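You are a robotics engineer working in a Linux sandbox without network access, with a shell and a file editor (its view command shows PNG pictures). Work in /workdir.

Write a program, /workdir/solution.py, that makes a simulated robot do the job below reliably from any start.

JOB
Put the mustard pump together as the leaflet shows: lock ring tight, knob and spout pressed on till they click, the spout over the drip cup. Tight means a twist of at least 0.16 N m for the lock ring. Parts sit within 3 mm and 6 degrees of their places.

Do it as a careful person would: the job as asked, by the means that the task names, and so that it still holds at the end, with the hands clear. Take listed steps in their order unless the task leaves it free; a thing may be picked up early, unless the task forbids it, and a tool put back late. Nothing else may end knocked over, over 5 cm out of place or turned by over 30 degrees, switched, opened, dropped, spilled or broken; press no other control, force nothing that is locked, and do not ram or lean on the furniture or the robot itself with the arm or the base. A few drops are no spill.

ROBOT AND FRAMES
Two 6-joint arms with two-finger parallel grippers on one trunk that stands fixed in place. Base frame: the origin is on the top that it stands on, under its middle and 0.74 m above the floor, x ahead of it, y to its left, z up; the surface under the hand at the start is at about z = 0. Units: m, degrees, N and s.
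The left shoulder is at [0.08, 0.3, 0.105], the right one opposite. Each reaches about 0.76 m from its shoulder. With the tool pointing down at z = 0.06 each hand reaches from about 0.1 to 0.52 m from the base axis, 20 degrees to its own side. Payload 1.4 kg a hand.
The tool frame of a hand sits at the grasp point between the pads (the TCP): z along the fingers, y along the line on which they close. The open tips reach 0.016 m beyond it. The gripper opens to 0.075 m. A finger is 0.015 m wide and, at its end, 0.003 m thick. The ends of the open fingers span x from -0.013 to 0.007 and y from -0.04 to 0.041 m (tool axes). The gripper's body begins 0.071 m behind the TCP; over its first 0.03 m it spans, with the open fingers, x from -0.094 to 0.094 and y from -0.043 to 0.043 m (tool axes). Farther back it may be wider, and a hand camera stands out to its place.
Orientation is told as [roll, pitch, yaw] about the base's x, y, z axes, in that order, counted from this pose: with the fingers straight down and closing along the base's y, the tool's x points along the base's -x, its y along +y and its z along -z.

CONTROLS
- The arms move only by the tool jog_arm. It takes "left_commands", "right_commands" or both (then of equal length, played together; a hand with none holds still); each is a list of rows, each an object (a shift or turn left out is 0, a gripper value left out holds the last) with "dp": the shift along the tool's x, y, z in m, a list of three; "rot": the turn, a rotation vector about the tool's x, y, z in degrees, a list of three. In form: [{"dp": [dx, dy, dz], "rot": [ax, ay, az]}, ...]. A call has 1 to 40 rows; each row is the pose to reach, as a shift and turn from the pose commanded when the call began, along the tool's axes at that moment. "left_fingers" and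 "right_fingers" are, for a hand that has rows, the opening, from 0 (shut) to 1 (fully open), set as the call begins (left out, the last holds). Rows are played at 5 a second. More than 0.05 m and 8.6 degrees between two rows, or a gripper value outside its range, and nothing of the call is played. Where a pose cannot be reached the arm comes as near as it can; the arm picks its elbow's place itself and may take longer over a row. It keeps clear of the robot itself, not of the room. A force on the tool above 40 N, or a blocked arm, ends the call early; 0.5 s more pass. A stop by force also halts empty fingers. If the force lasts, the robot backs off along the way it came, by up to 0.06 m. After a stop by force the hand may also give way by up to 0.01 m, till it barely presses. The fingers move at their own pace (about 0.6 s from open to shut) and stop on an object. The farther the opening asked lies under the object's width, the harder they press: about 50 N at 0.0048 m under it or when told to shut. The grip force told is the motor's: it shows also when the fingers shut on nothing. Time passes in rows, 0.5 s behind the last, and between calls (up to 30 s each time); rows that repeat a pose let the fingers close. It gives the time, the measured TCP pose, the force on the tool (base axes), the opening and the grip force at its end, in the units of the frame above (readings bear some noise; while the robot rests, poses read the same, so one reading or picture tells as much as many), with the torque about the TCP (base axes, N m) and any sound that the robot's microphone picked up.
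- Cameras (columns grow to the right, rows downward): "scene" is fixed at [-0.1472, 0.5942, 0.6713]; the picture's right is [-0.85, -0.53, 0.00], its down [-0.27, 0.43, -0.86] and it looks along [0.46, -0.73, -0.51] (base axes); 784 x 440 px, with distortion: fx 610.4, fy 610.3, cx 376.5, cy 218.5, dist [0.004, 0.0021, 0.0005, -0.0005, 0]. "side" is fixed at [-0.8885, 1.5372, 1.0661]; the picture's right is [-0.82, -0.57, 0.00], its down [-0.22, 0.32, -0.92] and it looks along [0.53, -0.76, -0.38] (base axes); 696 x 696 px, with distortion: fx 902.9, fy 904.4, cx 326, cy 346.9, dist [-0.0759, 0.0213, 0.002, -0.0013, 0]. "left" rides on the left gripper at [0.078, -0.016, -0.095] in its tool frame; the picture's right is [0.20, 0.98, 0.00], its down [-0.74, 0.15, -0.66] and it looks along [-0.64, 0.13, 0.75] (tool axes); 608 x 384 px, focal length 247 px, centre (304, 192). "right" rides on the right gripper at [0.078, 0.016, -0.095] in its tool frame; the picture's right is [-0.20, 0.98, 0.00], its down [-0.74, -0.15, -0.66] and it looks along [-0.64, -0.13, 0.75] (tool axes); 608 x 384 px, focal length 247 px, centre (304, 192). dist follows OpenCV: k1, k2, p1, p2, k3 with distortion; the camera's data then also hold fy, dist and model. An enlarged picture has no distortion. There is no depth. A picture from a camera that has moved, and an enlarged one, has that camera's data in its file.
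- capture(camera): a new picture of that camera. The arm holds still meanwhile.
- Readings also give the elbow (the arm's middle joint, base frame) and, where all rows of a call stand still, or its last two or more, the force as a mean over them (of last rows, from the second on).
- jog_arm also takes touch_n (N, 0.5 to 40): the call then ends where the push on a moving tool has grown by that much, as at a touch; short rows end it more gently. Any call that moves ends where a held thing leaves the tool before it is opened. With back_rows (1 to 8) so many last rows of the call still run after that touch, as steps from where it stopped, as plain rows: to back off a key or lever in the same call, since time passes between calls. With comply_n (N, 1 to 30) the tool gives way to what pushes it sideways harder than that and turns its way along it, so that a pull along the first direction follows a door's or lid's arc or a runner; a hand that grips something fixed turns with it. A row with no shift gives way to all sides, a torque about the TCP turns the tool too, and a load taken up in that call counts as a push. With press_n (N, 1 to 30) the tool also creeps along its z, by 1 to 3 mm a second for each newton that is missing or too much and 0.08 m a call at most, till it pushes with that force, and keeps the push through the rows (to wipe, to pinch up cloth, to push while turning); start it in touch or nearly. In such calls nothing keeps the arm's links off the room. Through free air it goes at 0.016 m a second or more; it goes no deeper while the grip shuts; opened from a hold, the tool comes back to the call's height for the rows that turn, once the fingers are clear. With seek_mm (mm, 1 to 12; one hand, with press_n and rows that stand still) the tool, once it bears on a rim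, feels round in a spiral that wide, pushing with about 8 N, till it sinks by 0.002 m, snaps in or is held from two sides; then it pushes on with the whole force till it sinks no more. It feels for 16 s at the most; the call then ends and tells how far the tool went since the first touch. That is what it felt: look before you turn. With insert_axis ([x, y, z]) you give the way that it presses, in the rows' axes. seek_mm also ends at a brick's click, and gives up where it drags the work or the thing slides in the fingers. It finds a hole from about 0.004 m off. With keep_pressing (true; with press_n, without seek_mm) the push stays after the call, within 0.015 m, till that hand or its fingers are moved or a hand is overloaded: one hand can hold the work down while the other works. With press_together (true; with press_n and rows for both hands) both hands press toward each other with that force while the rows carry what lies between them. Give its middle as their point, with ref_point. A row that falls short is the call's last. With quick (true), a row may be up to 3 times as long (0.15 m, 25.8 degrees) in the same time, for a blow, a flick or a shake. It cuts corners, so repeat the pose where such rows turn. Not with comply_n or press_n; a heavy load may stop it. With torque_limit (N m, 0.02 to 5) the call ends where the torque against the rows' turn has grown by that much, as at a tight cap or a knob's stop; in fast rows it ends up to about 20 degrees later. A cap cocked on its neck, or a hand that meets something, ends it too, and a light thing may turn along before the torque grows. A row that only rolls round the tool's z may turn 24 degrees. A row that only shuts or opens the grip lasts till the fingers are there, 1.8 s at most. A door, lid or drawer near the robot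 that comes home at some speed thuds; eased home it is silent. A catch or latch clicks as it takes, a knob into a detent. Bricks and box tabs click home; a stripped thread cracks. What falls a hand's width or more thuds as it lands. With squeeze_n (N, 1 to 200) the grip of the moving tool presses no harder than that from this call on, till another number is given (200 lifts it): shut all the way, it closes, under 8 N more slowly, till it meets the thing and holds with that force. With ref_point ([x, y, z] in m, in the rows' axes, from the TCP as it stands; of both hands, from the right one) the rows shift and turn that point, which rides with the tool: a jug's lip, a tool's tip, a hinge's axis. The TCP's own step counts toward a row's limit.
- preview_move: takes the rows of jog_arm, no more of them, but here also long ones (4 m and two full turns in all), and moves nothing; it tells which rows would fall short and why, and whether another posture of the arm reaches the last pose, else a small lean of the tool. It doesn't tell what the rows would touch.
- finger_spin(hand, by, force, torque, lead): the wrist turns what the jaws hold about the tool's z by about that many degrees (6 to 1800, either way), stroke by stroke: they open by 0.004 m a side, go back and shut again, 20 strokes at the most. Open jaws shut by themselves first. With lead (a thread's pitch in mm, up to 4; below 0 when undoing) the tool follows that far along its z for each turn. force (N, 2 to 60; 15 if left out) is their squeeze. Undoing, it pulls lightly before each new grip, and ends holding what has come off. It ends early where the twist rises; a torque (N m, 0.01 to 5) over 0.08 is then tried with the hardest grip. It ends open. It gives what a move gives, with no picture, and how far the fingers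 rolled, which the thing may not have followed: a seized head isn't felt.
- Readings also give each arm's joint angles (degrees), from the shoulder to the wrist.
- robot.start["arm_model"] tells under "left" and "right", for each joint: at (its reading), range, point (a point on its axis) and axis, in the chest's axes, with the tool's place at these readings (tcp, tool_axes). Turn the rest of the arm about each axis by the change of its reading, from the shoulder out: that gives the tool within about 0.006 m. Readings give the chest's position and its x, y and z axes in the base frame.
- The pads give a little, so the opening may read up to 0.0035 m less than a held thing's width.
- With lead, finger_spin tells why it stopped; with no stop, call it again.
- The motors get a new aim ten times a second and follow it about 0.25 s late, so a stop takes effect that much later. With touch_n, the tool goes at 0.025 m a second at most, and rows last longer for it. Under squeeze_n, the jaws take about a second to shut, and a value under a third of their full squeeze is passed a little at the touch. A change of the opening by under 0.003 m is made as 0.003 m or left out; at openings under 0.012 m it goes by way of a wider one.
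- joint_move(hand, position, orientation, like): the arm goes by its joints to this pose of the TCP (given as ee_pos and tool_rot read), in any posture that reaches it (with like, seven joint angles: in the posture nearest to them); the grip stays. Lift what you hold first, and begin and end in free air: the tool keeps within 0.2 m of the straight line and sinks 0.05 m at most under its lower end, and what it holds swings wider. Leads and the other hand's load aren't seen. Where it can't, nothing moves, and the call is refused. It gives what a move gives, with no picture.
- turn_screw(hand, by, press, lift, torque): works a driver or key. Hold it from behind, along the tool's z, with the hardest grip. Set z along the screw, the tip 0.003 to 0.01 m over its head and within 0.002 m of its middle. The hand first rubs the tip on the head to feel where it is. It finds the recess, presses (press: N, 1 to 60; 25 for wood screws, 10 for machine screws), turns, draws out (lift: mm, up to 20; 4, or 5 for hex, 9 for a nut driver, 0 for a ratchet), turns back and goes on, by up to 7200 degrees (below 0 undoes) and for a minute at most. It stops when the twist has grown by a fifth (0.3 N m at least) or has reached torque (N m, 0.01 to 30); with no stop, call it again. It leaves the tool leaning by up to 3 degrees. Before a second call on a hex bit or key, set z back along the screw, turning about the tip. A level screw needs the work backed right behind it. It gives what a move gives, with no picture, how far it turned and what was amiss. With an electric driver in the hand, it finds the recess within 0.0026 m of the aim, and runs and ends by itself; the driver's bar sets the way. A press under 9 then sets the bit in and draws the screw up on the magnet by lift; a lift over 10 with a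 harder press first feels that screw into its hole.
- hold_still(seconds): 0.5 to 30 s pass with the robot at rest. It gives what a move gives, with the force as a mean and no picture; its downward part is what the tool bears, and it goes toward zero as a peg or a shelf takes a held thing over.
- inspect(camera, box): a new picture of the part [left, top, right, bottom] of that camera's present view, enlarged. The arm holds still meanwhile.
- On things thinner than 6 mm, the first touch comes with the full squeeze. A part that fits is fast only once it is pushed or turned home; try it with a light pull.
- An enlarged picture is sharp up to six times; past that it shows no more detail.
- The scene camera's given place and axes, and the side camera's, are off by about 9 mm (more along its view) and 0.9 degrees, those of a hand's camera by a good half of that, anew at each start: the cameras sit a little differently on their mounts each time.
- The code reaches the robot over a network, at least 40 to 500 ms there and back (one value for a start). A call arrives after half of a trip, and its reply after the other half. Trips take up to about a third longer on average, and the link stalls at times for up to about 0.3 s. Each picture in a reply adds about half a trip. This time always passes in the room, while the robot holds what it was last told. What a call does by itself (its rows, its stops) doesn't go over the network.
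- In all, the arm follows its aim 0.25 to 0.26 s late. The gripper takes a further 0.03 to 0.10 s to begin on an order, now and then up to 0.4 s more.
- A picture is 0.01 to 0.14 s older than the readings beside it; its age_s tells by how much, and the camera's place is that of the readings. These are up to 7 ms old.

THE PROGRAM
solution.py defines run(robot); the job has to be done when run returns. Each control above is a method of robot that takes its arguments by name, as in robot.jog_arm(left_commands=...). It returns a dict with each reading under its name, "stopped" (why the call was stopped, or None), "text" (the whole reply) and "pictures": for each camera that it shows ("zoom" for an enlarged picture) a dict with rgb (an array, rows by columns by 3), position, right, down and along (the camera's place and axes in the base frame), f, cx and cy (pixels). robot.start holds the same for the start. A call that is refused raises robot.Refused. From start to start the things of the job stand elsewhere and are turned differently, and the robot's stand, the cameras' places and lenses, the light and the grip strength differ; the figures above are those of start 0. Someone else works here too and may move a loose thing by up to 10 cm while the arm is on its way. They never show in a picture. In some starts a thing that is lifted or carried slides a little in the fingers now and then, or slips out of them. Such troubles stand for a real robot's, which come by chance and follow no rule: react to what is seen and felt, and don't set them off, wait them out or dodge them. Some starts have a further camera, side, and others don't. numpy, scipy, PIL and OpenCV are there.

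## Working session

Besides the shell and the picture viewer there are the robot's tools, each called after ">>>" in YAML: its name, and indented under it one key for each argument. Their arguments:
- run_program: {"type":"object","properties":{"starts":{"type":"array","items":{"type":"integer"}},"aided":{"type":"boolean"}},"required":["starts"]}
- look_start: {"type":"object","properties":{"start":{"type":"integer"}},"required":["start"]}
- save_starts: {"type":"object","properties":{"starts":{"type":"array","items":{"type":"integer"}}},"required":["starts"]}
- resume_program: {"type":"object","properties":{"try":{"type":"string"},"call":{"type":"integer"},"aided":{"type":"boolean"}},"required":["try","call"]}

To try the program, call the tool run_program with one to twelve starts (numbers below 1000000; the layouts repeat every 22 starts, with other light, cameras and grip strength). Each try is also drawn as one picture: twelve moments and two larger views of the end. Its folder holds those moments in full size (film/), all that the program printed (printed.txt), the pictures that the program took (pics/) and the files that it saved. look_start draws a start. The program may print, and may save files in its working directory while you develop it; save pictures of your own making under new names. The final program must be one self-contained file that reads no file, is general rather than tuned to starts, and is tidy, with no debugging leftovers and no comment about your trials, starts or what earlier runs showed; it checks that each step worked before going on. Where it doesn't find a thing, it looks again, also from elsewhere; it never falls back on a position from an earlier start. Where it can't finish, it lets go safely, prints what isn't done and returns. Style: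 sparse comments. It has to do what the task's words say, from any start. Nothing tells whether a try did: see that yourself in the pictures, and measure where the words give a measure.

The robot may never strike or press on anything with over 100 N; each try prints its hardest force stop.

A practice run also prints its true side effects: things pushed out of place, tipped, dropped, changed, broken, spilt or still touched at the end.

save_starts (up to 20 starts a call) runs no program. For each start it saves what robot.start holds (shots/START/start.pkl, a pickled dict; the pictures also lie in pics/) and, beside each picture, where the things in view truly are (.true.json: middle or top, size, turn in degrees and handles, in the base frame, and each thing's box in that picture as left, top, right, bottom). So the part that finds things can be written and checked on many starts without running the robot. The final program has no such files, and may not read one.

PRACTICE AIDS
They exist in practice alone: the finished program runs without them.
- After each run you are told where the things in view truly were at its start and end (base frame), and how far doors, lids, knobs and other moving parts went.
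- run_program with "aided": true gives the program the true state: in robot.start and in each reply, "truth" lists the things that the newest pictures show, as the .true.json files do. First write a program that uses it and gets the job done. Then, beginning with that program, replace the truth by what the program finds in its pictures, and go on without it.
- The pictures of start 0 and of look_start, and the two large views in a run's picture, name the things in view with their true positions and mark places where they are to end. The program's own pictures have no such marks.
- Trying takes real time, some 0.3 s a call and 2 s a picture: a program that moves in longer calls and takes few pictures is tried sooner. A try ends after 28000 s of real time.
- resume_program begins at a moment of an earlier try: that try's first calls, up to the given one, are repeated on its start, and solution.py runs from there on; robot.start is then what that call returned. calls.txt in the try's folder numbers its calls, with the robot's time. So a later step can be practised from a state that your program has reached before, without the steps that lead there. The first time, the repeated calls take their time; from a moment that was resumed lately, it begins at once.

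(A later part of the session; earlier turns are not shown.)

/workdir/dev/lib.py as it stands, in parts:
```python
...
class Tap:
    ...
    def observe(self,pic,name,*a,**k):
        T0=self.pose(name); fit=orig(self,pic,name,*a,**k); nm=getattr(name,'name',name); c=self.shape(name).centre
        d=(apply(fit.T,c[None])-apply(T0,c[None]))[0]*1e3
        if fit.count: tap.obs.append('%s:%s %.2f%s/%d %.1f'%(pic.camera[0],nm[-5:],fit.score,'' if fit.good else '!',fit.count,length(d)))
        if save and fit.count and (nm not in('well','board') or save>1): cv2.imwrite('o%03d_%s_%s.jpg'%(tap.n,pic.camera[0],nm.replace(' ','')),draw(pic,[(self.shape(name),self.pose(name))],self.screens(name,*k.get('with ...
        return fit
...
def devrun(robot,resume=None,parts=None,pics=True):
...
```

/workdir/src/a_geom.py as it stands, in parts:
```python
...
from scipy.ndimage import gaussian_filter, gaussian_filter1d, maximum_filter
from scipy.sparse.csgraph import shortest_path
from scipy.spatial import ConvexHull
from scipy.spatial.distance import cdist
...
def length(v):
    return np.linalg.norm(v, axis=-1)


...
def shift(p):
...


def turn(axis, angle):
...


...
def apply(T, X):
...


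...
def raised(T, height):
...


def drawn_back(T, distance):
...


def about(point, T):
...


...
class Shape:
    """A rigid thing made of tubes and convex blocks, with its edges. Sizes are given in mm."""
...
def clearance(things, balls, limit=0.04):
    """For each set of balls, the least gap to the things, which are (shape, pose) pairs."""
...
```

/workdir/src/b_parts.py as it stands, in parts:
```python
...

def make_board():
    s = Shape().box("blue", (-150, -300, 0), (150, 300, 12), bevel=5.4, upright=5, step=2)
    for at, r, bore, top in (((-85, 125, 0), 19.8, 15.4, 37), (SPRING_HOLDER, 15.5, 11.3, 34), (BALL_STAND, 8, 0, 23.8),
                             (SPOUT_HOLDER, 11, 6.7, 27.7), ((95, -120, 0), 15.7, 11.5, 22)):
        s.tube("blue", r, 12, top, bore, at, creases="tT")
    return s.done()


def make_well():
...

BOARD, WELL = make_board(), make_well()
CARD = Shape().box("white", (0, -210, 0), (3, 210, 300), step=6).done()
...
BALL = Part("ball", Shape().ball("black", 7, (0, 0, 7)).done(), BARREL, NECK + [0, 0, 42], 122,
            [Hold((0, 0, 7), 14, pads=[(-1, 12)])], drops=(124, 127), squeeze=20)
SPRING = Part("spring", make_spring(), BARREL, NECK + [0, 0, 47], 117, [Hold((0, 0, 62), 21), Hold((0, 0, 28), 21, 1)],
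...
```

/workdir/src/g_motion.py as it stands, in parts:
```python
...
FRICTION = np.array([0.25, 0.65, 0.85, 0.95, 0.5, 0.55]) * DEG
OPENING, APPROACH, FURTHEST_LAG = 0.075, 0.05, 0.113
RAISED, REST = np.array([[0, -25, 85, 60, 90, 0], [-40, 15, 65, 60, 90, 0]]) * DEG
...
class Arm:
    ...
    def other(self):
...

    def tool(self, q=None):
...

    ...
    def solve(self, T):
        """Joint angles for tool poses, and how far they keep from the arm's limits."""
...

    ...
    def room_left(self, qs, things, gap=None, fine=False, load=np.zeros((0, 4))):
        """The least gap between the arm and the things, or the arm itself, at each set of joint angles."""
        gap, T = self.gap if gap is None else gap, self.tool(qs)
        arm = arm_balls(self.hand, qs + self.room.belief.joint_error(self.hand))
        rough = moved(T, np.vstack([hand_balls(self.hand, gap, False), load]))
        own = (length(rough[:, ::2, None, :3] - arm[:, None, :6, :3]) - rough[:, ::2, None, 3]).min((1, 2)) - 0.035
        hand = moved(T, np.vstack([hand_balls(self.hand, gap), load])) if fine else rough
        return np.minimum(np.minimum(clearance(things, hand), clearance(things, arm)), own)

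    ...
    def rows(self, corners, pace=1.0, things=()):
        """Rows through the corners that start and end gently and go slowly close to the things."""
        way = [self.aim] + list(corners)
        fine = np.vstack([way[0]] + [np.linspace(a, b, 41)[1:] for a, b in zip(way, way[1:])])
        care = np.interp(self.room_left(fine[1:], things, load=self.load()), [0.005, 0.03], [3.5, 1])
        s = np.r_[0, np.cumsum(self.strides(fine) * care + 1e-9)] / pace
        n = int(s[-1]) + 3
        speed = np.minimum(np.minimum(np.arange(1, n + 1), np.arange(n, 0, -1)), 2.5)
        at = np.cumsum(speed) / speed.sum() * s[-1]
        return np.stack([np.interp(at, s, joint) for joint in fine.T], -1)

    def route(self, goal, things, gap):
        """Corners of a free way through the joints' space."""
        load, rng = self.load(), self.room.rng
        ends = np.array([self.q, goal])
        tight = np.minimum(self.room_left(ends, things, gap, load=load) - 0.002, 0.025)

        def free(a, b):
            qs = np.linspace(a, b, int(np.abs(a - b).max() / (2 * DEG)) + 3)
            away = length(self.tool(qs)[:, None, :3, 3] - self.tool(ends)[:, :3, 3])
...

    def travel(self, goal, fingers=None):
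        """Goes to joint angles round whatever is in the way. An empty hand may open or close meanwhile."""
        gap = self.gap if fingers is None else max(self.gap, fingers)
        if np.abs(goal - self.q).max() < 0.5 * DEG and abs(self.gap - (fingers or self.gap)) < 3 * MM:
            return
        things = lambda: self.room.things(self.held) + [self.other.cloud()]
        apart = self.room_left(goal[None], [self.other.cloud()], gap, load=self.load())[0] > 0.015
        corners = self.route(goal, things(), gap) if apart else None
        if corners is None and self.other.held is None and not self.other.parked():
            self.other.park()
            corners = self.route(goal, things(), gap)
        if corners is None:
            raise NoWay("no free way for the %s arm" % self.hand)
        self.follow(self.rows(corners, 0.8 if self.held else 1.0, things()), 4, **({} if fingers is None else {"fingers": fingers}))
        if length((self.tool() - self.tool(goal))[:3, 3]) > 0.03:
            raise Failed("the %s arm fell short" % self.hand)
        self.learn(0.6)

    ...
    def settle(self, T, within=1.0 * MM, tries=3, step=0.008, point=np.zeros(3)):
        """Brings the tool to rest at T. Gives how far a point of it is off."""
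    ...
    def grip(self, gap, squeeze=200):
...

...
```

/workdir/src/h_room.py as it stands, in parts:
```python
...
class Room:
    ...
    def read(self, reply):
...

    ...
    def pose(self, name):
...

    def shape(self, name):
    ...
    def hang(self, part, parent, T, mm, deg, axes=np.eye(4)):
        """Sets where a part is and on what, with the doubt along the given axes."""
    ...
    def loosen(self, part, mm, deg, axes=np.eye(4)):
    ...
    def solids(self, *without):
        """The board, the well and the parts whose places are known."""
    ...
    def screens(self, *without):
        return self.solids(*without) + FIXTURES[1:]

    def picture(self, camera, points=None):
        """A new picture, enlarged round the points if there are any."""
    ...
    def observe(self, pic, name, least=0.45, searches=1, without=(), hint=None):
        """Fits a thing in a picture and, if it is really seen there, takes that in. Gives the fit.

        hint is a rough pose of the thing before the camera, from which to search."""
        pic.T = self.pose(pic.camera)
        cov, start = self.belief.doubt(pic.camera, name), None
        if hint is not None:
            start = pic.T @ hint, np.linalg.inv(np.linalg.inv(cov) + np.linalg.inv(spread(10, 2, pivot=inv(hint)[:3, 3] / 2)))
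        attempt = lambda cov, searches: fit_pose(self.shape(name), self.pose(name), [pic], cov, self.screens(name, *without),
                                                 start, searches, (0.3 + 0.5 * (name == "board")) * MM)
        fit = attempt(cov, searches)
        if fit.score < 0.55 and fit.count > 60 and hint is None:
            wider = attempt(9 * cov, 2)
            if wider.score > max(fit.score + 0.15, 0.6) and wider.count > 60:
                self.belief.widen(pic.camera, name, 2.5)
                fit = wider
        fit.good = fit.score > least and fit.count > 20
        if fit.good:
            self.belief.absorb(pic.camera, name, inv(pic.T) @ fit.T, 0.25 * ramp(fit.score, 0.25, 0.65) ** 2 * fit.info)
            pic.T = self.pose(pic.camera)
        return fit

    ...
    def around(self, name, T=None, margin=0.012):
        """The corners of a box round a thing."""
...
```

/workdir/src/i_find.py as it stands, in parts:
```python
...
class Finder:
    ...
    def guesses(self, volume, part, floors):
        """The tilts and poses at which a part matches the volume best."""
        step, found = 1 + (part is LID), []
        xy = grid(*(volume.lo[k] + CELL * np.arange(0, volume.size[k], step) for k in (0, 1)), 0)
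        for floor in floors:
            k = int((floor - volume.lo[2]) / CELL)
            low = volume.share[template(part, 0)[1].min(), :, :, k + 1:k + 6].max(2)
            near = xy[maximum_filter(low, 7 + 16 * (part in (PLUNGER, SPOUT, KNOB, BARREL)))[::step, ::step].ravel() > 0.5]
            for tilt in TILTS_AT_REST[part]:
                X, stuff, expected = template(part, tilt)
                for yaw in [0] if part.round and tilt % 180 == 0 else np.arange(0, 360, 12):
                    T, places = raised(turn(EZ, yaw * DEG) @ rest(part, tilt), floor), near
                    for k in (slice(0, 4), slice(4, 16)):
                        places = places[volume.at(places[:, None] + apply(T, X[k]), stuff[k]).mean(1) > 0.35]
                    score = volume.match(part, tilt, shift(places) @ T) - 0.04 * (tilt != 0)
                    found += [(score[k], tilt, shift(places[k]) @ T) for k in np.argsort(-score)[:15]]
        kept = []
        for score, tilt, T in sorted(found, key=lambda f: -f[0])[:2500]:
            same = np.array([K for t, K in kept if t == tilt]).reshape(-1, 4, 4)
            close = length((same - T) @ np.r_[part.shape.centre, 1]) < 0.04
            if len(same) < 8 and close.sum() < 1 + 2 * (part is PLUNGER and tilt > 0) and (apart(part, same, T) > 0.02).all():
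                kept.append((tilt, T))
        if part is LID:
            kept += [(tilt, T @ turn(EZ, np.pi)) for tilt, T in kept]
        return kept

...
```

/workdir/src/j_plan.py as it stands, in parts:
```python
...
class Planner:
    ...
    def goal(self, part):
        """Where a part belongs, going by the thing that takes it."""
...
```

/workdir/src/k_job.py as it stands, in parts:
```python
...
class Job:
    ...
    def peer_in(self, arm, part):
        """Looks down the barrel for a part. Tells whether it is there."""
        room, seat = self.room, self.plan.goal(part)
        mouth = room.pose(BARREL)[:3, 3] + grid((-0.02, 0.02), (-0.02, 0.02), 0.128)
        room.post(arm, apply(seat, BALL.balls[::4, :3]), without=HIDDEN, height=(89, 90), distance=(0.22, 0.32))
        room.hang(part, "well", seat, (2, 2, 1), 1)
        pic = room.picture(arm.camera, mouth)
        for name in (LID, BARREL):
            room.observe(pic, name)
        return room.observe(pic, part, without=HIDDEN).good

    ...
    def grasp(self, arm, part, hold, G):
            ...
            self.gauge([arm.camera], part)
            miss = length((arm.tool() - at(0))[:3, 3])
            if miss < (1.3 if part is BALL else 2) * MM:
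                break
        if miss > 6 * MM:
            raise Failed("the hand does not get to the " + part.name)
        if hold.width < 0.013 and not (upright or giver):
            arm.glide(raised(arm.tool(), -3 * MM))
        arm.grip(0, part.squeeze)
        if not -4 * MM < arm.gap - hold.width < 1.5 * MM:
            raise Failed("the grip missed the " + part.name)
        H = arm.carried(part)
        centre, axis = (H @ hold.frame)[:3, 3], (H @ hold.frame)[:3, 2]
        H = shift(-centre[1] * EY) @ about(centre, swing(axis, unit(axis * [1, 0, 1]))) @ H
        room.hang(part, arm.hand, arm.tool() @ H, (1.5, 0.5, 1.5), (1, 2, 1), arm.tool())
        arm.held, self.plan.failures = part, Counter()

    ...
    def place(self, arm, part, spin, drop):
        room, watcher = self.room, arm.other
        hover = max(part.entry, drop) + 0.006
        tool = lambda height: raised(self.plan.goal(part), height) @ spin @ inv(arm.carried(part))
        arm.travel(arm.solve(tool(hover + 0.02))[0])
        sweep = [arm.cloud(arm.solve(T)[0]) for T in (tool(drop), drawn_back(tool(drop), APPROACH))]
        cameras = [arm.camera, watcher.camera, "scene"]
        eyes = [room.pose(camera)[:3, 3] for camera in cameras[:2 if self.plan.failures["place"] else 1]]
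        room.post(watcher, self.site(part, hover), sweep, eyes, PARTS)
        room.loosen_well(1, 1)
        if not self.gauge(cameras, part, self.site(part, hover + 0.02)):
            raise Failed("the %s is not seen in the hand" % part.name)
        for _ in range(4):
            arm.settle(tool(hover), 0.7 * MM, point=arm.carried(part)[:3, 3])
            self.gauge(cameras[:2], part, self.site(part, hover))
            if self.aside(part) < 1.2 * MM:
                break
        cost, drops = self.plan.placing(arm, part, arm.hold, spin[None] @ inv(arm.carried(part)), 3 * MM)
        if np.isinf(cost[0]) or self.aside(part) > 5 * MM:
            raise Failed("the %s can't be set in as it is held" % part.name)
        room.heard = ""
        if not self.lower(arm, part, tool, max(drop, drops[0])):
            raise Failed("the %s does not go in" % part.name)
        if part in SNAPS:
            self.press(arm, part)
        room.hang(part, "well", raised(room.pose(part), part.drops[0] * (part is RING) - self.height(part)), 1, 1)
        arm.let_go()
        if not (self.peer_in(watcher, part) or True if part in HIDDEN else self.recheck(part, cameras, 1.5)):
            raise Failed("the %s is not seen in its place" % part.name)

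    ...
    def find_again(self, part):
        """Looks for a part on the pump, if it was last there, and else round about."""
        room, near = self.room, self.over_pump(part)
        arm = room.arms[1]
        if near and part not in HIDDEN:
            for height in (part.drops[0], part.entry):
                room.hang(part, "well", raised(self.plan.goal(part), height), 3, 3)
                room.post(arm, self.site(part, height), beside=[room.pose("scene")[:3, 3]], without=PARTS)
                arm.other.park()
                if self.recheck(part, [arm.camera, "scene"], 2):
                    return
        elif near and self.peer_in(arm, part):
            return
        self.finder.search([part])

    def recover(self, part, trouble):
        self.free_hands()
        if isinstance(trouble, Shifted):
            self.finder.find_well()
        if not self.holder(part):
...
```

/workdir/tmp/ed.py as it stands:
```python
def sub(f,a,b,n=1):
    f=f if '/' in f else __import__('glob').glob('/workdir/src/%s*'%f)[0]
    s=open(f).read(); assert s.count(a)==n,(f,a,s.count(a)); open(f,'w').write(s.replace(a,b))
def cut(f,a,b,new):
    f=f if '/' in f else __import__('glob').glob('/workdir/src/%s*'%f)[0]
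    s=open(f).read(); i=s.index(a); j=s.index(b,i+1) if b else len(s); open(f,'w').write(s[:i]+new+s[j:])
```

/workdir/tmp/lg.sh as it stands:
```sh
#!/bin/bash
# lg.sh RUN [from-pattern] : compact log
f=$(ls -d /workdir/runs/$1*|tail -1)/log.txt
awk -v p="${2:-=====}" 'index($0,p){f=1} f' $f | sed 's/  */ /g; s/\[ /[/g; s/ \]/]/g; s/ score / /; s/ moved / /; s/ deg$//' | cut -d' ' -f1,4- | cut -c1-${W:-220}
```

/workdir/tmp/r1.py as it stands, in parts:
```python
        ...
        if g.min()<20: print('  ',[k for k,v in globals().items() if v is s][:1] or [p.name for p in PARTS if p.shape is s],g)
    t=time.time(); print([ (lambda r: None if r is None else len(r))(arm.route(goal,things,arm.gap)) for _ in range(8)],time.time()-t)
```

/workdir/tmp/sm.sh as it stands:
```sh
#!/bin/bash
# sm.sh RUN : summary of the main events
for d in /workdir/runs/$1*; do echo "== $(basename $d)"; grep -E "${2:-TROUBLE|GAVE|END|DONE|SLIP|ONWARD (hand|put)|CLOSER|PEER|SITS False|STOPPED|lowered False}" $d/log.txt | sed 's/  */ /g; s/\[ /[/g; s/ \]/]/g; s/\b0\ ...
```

```bash
cd /workdir; cp src/g_motion.py tmp/g_old.py; cat > tmp/e1.py <<'E'
exec(open('/workdir/tmp/ed.py').read())
cut('g_','    def route(self','    def travel(self','''    def waypoints(self, ends, count):
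        """Random postures: some between the ends and lifted, some with the tool drawn away from an end."""
        rng = self.room.rng
        lifted = ends[0] + rng.choice([0, 0, 0.3, 0.5, 0.7, 1, 1], (count, 1)) * (ends[1] - ends[0])
        lifted[:, 1:4] += rng.uniform(0, 1, (count, 1)) * (RAISED - lifted)[:, 1:4]
        lifted += rng.normal(size=lifted.shape) * rng.uniform(0, 25 * DEG, (count, 1))
        up, back, aside = rng.uniform(0, 0.16, (3, count)) * (rng.random((3, count)) < 0.7)
        T = shift(0.3 * aside[:, None] * rng.normal(size=(count, 3))) @ raised(drawn_back(self.tool(ends[0]), back), up)
        return np.vstack([lifted, self.solve(T)[0]]).clip(LIMITS[0] + 3 * DEG, LIMITS[1] - 3 * DEG)

    def route(self, goal, things, gap):
        """Corners of a free way through the joints' space, from two trees that grow towards each other."""
        load, ends, wanted = self.load(), np.array([self.q, goal]), 0.025
        tight = self.room_left(ends, things, gap, load=load) - 0.002
        steps = lambda a, b, size: np.linspace(a, b, int(np.abs(a - b).max() / (size * DEG)) + 3)

        def free(qs):
            away = length(self.tool(qs)[:, None, :3, 3] - self.tool(ends)[:, :3, 3])
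            need = (tight + 0.2 * (away - 0.04).clip(0) * (away / 0.15).clip(0, 1)).min(1).clip(None, wanted)
            return self.room_left(qs, things, gap, load=load) >= need

        def shortened(way):
            way = np.vstack([steps(a, b, 20)[1:] for a, b in zip(way, way[1:])] )
            corners, at = [self.q], -1
            while at < len(way) - 1:
                at = next((k for k in range(len(way) - 1, at + 1, -1) if free(steps(corners[-1], way[k], 2)).all()), at + 1)
                corners.append(way[at])
            return corners[1:]

        if tight[1] < -0.015:
            return None
        if free(steps(*ends, 2)).all():
            return [goal]
        trees = [[self.q]], [[goal]]
        for k, wanted in enumerate(np.interp(np.arange(60), [20, 60], [0.025, 0.012])):
            mine, others = trees[k % 2], trees[1 - k % 2]
            tips, far = (np.array([way[-1] for way in tree]) for tree in (mine, others))
            apart = cdist(tips * JOINT_WEIGHTS, far * JOINT_WEIGHTS) * self.room.rng.uniform(1, 2, (len(tips), len(far)))
            near, meet = np.unravel_index(np.argsort(apart, axis=None)[:8], apart.shape)
            aims = np.vstack([far[meet], self.waypoints(ends[::1 - k % 2 * 2], 12)])
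            near = np.r_[near, cdist(aims[len(near):] * JOINT_WEIGHTS, tips * JOINT_WEIGHTS).argmin(1)]
            lines = [steps(tips[n], aim, 2.5) for n, aim in zip(near, aims)]
            oks = np.split(free(np.vstack(lines)), np.cumsum([len(line) for line in lines])[:-1])
            for i, (n, line, ok) in enumerate(zip(near, lines, oks)):
                if ok.all() and i < len(meet):
                    return shortened((mine[n] + others[meet[i]][::-1])[::1 - k % 2 * 2])
                reach = len(ok) - 1 if ok.all() else int(0.8 * ok.argmin())
                if reach > 1:
                    mine.append(mine[n] + [line[reach]])
        return None

''')
sub('g_','way[1:])] )','way[1:])])')
sub('g_','OPENING, APPROACH,','JOINT_WEIGHTS = np.array([1, 1, 1, 0.7, 0.5, 0.4])\nOPENING, APPROACH,')
sub('g_','''return np.minimum(np.minimum(clearance(things, hand), clearance(things, arm)), own)''','''return np.minimum(np.minimum(clearance(things, hand), clearance(things, arm)), 2 * own)''')
sub('a_','from scipy.sparse.csgraph import shortest_path\n','')
E
python3 tmp/e1.py; grep -n shortest_path src/*; sed -i 's/None if r is None else len(r)/None if r is None else (len(r),int(np.abs(np.diff([arm.q]+r,axis=0)).max(1).sum()\/DEG))/' tmp/r1.py; python3 tmp/r1.py
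```

```text
[ -1.  38.  67.  73.  75. 101.] [ 53.  -3. 121.  65. 104. -86.] wary False [23.4 14.8]
   ['WELL'] [23.4 14.8]
[(4, 213), (3, 246), (3, 214), (3, 249), (3, 273), (4, 225), (3, 217), (4, 264)] 10.000601768493652
[-15.   9. 114.  13. 103.   8.] [ 40. -41. 151.  20.  99.   3.] wary False [40.   19.09]
   ['WELL'] [40.   19.09]
[(3, 107), (3, 100), (3, 112), (3, 115), (3, 100), (3, 102), (3, 125), (3, 116)] 4.698823690414429
[-15.   1. 122.  12.  96.   1.] [ 39. -37. 147.  25.  98.   4.] wary False [40.   18.39]
   ['WELL'] [40.   18.39]
[(3, 98), (3, 84), (3, 91), (3, 85), (3, 122), (3, 97), (3, 96), (3, 83)] 3.6605992317199707
```

```bash
cd /workdir; W=200 tmp/lg.sh 033_start17 | awk '{n=substr($1,2)+0} (n>=97 && n<=112) || (n>=128 && n<=131) || (n>=158 && n<=176)'; rm tmp/m.jpg; python3 tmp/mont.py tmp/m.jpg 3 0.8 $(ls runs/033_start17/o1[01]*_lid*|tail -3) $(ls runs/033_start17/o1[67]*_barrel*|tail -3)
```

```text
#97 obs l:lid 0.72/248 0.3
#97 SAVED s_held97
#97 ONWARD put_down 4.9
#98 travel l [29 6 110 56 53 -78] [1.38 0.44 0.83]
#103 obs l:well 0.81/59 4.9 | l:board 0.87/105 0.4 | l:well 0.79/60 0.4 | l:lid 0.76/245 0.3 | s:lid 0.60/221 3.0
#103 settle l [-0.53 -0.84 0.54]
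#104 glide l z 40.5 [-0.78 -1.32 2.7] F [-0.3, 2.0, -1.1] T [0.06, -0.01, -0.05]
#106 grip l 54.7 0.1
#107 glide l z 82.9 [0.11 -2.24 -3.45] F [4.9, -1.0, 0.3] T [-0.03, 0.0, -0.04]
#107 GRASP lid right 0 tilt 22 [305.6 66.9 12.3] yaw 80.8 lean 0.0
#108 travel l [-40 15 65 60 90 0] [3.36 -0.4 3.32]
#109 travel r [52 30 74 62 72 -45] [0.05 -0.12 1.75]
#111 obs r:board 0.75/60 2.0 | r:lid 0.17!/311 11.0
#111 TROUBLE Failed the lid is not where it was truth [0.362, 0.068, 0.029] yaw -9.0 tilt 0 well [0.34, -0.155] -90.0
#128 obs s:well 0.47/334 0.6 | s:board 0.75/494 0.4 | s:well 0.48/334 0.5
#128 FOUND [('lid', [366, 69, 30], 0)]
#128 GRASP lid right 0 tilt 23 [365.9 68.6 12.6] yaw 81.7 lean 0.3
#129 travel r [48 37 64 62 76 -30] [2.04 0.31 -0.48]
#158 obs l:well 0.67/273 0.1 | s:well 0.99/26 0.5 | r:lid 0.63/312 1.2 | l:lid 0.70/326 1.0
#158 SITS True aside 0.8 h -1.1
#158 DONE lid [-0.0 -0.6 120.9] yaw -0.1 lean 0.3 truth [0.374, -0.155, 0.151] yaw -90.0 tilt 0 well [0.34, -0.155] -90.0
#158 SAVED s_lid
#158 ===== barrel
#158 GRASP barrel right 0 tilt 23 [107.3 117.8 16.2] yaw 65.0 lean 88.1
#159 travel l [-40 15 65 60 90 0] [1.94 -2.04 -1.74]
#160 travel r [48 25 91 62 66 72] [2.55 -0.48 -2.31]
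#164 obs r:well 0.71/72 0.6 | r:board 0.93/141 1.8 | r:well 0.70/72 0.2 | r:arrel 0.54/118 1.5 | s:arrel 0.70/86 1.3
#164 settle r [0.65 -1.16 0.65]
#167 obs r:arrel 0.60/124 1.3
#167 settle r [1.82 -1.55 6.34]
#170 obs r:arrel 0.53/127 1.7
#170 settle r [2.64 -2.51 7.08]
#173 obs r:arrel 0.56/126 0.5
#173 settle r [2.17 -2.16 7.95]
#174 obs r:arrel 0.56/127 0.8
#174 TROUBLE Failed the hand does not get to the barrel truth [0.161, 0.091, 0.018] yaw 69.0 tilt 87 well [0.34, -0.155] -90.0
```

View /workdir/tmp/m.jpg

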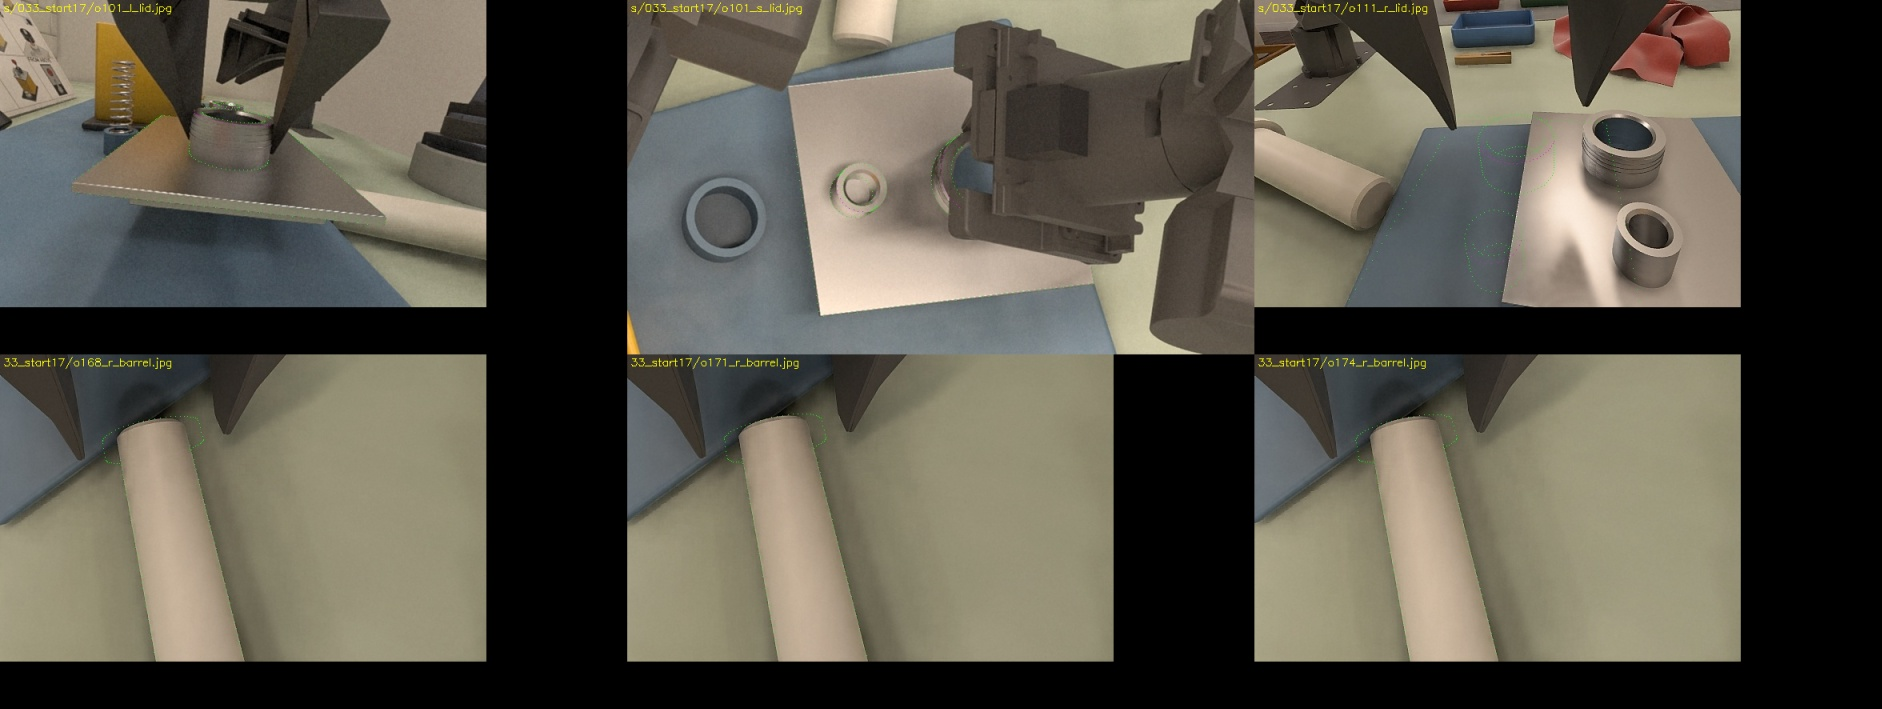

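```bash
cd /workdir; W=200 tmp/lg.sh 033_start7 | awk '{n=substr($1,2)+0} (n>=259 && n<=263) || (n>=296 && n<=300)'; ls runs/033_start7/pics | grep -E "^(26[0-4]|29[89]|30[01])" | tr '\n' ' '; ls runs/033_start7 | grep -E "^o(26[0-4]|29[89]|30[01])"| tr '\n' ' '; rm tmp/m.jpg; python3 tmp/mont.py tmp/m.jpg 3 1 runs/033_start7/o263*  runs/033_start7/o300*
```

```text
#259 glide r z 196.8 [0.46 0.57 -0.75] F [1.2, 0.8, 1.4] T [-0.03, 0.02, -0.06]
#259 lowered True aside 0.7 h 123.2
#261 SOUND heard thud
#261 grip r 24.8 0.0
#262 glide r z 239.4 [-0.08 1.78 -1.48] F [0.5, -0.1, -0.6] T [0.02, 0.01, 0.0]
#262 travel l [35 0 120 -12 53 57] [0. 0. 0.]
#263 obs l:lid 0.71/88 0.1 | l:arrel 0.87/90 0.1
#263 PEER ball False
#263 SITS True aside 0.0 h 0.0
#263 DONE ball [18.7 -0.1 41.8] yaw -0.0 lean 0.0 truth [0.393, -0.155, 0.061] yaw 150.0 tilt 4 well [0.34, -0.155] -90.0
#263 SAVED s_ball
#263 ===== spring
#263 GRASP spring right 0 tilt 30 [390.0 -25.2 12.2] yaw 179.9 lean 0.0
#296 glide r z 199.8 [1. 0.69 -0.06] F [2.4, 1.4, 1.3] T [-0.03, 0.03, -0.02]
#296 lowered True aside 1.3 h 70.9
#298 grip r 32.2 0.1
#299 glide r z 243.0 [1.04 0.97 -0.89] F [0.2, 0.7, -0.3] T [-0.03, -0.01, 0.0]
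#299 travel l [27 19 93 12 28 64] [0. 0. 0.]
#300 obs l:lid 0.77/93 0.3 | l:arrel 0.80/103 0.1
#300 PEER spring False
#300 SITS True aside 0.0 h 0.0
#300 DONE spring [18.6 -0.2 46.7] yaw 0.0 lean 0.0 truth [0.394, -0.154, 0.104] yaw -78.0 tilt 0 well [0.34, -0.155] -90.0
#300 SAVED s_spring
#300 ===== plunger
#300 GRASP plunger right 0 tilt 30 [504.6 -173.7 12.3] yaw -0.4 lean 0.6
o263_l_barrel.jpg o263_l_lid.jpg o300_l_barrel.jpg o300_l_lid.jpg 
```

View /workdir/tmp/m.jpg

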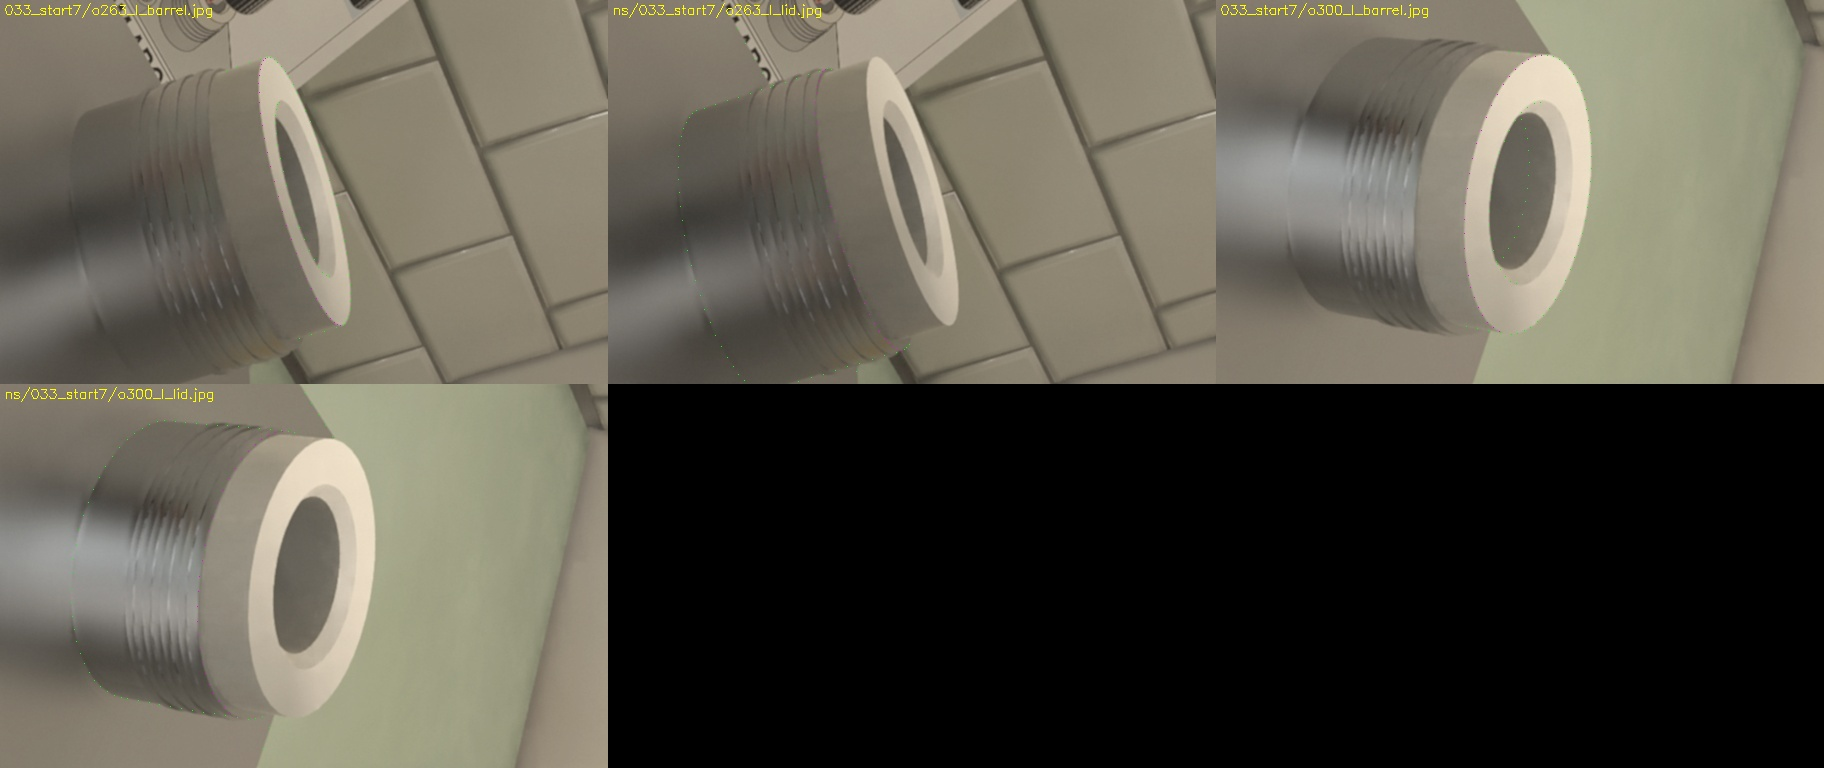

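```bash
cd /workdir; cat > tmp/e1.py <<'E'
exec(open('/workdir/tmp/ed.py').read())
sub('b_','''def make_board():
    s = Shape().box("blue", (-150, -300, 0), (150, 300, 12), bevel=5.4, upright=5, step=2)
''','''def with_holders(s):
''')
sub('b_','''BOARD, WELL = make_board(), make_well()''','''BOARD = with_holders(Shape().box("blue", (-150, -300, 0), (150, 300, 12), bevel=5.4, upright=5, step=2))
BOARD_HOLDERS, WELL = with_holders(Shape()), make_well()''')
sub('b_','pads=[(-1, 12)]','pads=[(-1, 13)]')
sub('h_','''        return self.solids(*without) + FIXTURES[1:]''','''        """What may hide a thing from a camera."""
        return [(BOARD_HOLDERS if s is BOARD else s, T) for s, T in self.solids(*without)] + FIXTURES[1:]''')
sub('h_','and wider.count > 60:','and wider.count > 0.8 * fit.count:')
sub('i_','''        if part is LID:
            kept += [(tilt, T @ turn(EZ, np.pi)) for tilt, T in kept]
        return kept''','''        return kept + [(tilt, about(apply(T, part.shape.centre[None])[0], turn(EZ, np.pi)) @ T) for tilt, T in kept
                       if part is LID or part is BARREL and tilt % 180]''')
sub('k_','''        arm.grip(0, part.squeeze)
        if not -4''','''        arm.grip(0, part.squeeze)
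        if part is BALL and arm.gap > hold.width + 0.7 * MM:  # the tips have caught its stand
            arm.grip(hold.loose)
            arm.settle(raised(arm.tool(), 2.5 * MM), tries=2)
            arm.grip(0, part.squeeze)
        if not -4''')
sub('k_','self.peer_in(watcher, part) or True','self.peer_in(arm, part) or True')
sub('k_','''without=HIDDEN, height=(89, 90)''','''without=outer, height=(89, 90)''')
sub('k_','''room.observe(pic, part, without=HIDDEN).good''','''room.observe(pic, part, without=outer).good''')
sub('k_','''        room, seat = self.room, self.plan.goal(part)
''','''        room, seat, outer = self.room, self.plan.goal(BALL), ("board", "well", LID) + HIDDEN
''')
sub('k_','''room.hang(part, "well", seat, (2, 2, 1), 1)''','''room.hang(part, "well", self.plan.goal(part), (2, 2, 1), 1)''')
sub('k_','''        elif near and self.peer_in(arm, part):
            return
''','''        elif near and self.peer_in(arm, part):
            return
        elif not near and part in room.belief:
            room.loosen(part, (3, 3, 0.5), (0.5, 0.5, 3))
            arm = min(room.arms, key=lambda arm: length((arm.tool() - room.pose(part))[:3, 3]))
            if room.observe(room.picture(arm.camera, room.around(part)), part, least=0.7, searches=2).good:
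                return
''')
E
python3 tmp/e1.py; cat > solution.py <<'E'
exec(open('/workdir/dev/lib.py').read())
def run(robot): devrun(robot,resume='/workdir/runs/033_start7/s_barrel.pkl',parts=[BALL,SPRING])
E
grep SAVED runs/033_start7/log.txt | cut -d' ' -f1,5 | tr '\n' ' '
```

```text
#41 s_found #52 s_held52 #79 s_held79 #99 s_dripcup #114 s_held114 #137 s_lid #153 s_held153 #185 s_barrel #249 s_held249 #263 s_ball #282 s_held282 #300 s_spring #312 s_held312 #334 s_plunger #345 s_held345 #444 s_lockring #456 s_held456 #481 s_knob #499 s_held499 #545 s_spout 
```

>>> resume_program:
  try: "033_start7"
  call: 185
  aided: true

```text
start 7: the program ran to its end; ended at 586 s after 65 calls; force stops 0; side effects: none; picture: runs/034_start7/film.png
truly, at the start (base frame, m): drip cup middle [0.477, -0.441, 0.028], turned -61.0 degrees; pump lid middle [0.463, 0.118, 0.029], turned -19.0 degrees; pump barrel middle [0.305, 0.049, 0.076], turned 117.0 degrees; valve ball middle [0.29, -0.27, 0.03], turned 90.0 degrees; pump spring middle [0.39, -0.03, 0.057], turned -90.0 degrees; pump plunger middle [0.505, -0.177, 0.052], turned -90.0 degrees; lock ring middle [0.254, -0.335, 0.024], turned -7.0 degrees; pump knob middle [0.37, -0.41, 0.028], turned -90.0 degrees; pump spout middle [0.494, -0.33, 0.021], turned -16.0 degrees; red napkin middle [0.481, 0.326, 0.018], its own corners [[0.499, 0.319, 0.008], [0.533, 0.245, 0.01], [0.459, 0.211, 0.001], [0.379, 0.428, 0.001]], 33% lying open; mustard well middle [0.34, -0.155, 0.077], turned -90.0 degrees; clothes peg middle [0.26, 0.295, 0.006], turned -90.0 degrees; blue drying board middle [0.375, -0.155, 0.019], turned -90.0 degrees; blue peg tin middle [0.27, 0.39, 0.015], turned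 -90.0 degrees; pump leaflet middle [0.659, -0.151, 0.133], turned -90.0 degrees; green fry carton middle [0.37, 0.59, 0.012], turned -90.0 degrees
truly, at the end (base frame, m): drip cup middle [0.271, -0.155, 0.04], turned 10.0 degrees; pump lid middle [0.376, -0.155, 0.151], turned -90.0 degrees; pump barrel middle [0.394, -0.155, 0.112], turned 83.0 degrees; valve ball middle [0.394, -0.155, 0.061], turned -123.0 degrees; pump spring middle [0.393, -0.156, 0.104], turned -89.0 degrees; pump plunger middle [0.505, -0.177, 0.052], turned -90.0 degrees; lock ring middle [0.254, -0.335, 0.024], turned -7.0 degrees; pump knob middle [0.37, -0.41, 0.028], turned -90.0 degrees; pump spout middle [0.494, -0.33, 0.021], turned -16.0 degrees; yellow t-shirt middle [0.341, -0.632, 0.032], its own corners (two of the hem, then the upper outer ends) [[0.345, -0.711, 0.001], [0.337, -0.639, 0.001], [0.439, -0.583, 0.001], [0.264, -0.687, 0.001]], the middle of its top edge [0.363, -0.548, 0.005], 21% lying open; green fry carton middle [0.37, 0.59, 0.012], turned -90.0 degrees; red fry carton middle [0.21, 0.59, 0.012], turned -90.0 degrees; blue peg tin middle [0.27, 0.39, 0.015], turned -90.0 degrees; red napkin middle [0.481, 0.326, 0.018], its own corners [[0.499, 0.319, 0.008], [0.533, 0.245, 0.01], [0.459, 0.211, 0.001], [0.379, 0.428, 0.001]], 33% lying open; clothes peg middle [0.26, 0.295, 0.006], turned -90.0 degrees; box leaflet middle [0.619, 0.94, 0.133], turned -90.0 degrees
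left ['plunger', 'lock ring', 'knob', 'spout']
```

```bash
cd /workdir; W=200 tmp/lg.sh 034 | grep -E -B2 "PEER|grip r"; rm tmp/m.jpg; L=$(grep PEER runs/034_start7/log.txt | cut -d' ' -f1 | tr -d '#'); python3 tmp/mont.py tmp/m.jpg 2 1 $(for n in $L; do ls runs/034_start7/o$n* | grep -v lid; done)
```

```text
#193 settle r [0.53 -0.07 -0.02]
#195 obs r:ball 0.97/82 1.3
#195 grip r 12.9 15.4
--
#207 lowered True aside 0.7 h 123.3
#209 SOUND heard thud
#209 grip r 24.8 0.1
--
#211 travel r [2 10 81 83 67 87] [-3.1 0.63 -1.65]
#212 obs r:lid 0.94/26 1.6 | r:arrel 0.59/108 1.0 | r:ball 0.92/100 0.9
#212 PEER ball True
--
#221 settle r [0.24 0.03 0.41]
#223 obs r:pring 0.67/399 1.1
#223 grip r 20.2 15.4
--
#239 glide r z 199.7 [-0.26 0.4 -1.05] F [1.7, 1.1, 1.3] T [0.03, -0.03, 0.02]
#239 lowered True aside 0.7 h 69.9
#241 grip r 32.2 0.1
--
#243 travel r [2 10 81 83 68 89] [0.35 -0.48 -0.34]
#244 obs r:arrel 0.57/109 2.6 | r:pring 0.72/500 1.6
#244 PEER spring True
```

View /workdir/tmp/m.jpg

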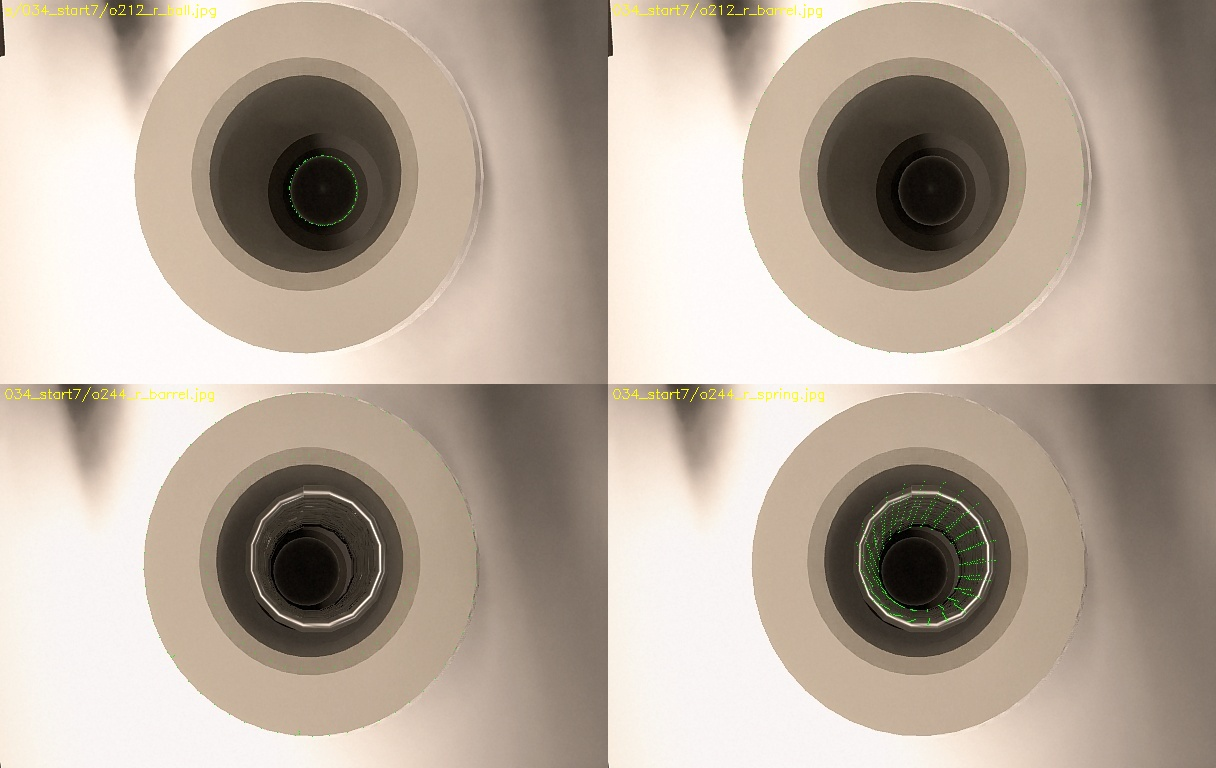

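```bash
cd /workdir; sed -i 's/self.peer_in(arm, part) or True if/self.peer_in(arm, part) if/' src/k_job.py; cat > solution.py <<'E'
exec(open('/workdir/dev/lib.py').read())
def run(robot): devrun(robot)
E
sed -i 's/PEER|/PEER.*False|WIDEN.*WIDEN|/' tmp/sm.sh
```

```text
(no output)
```

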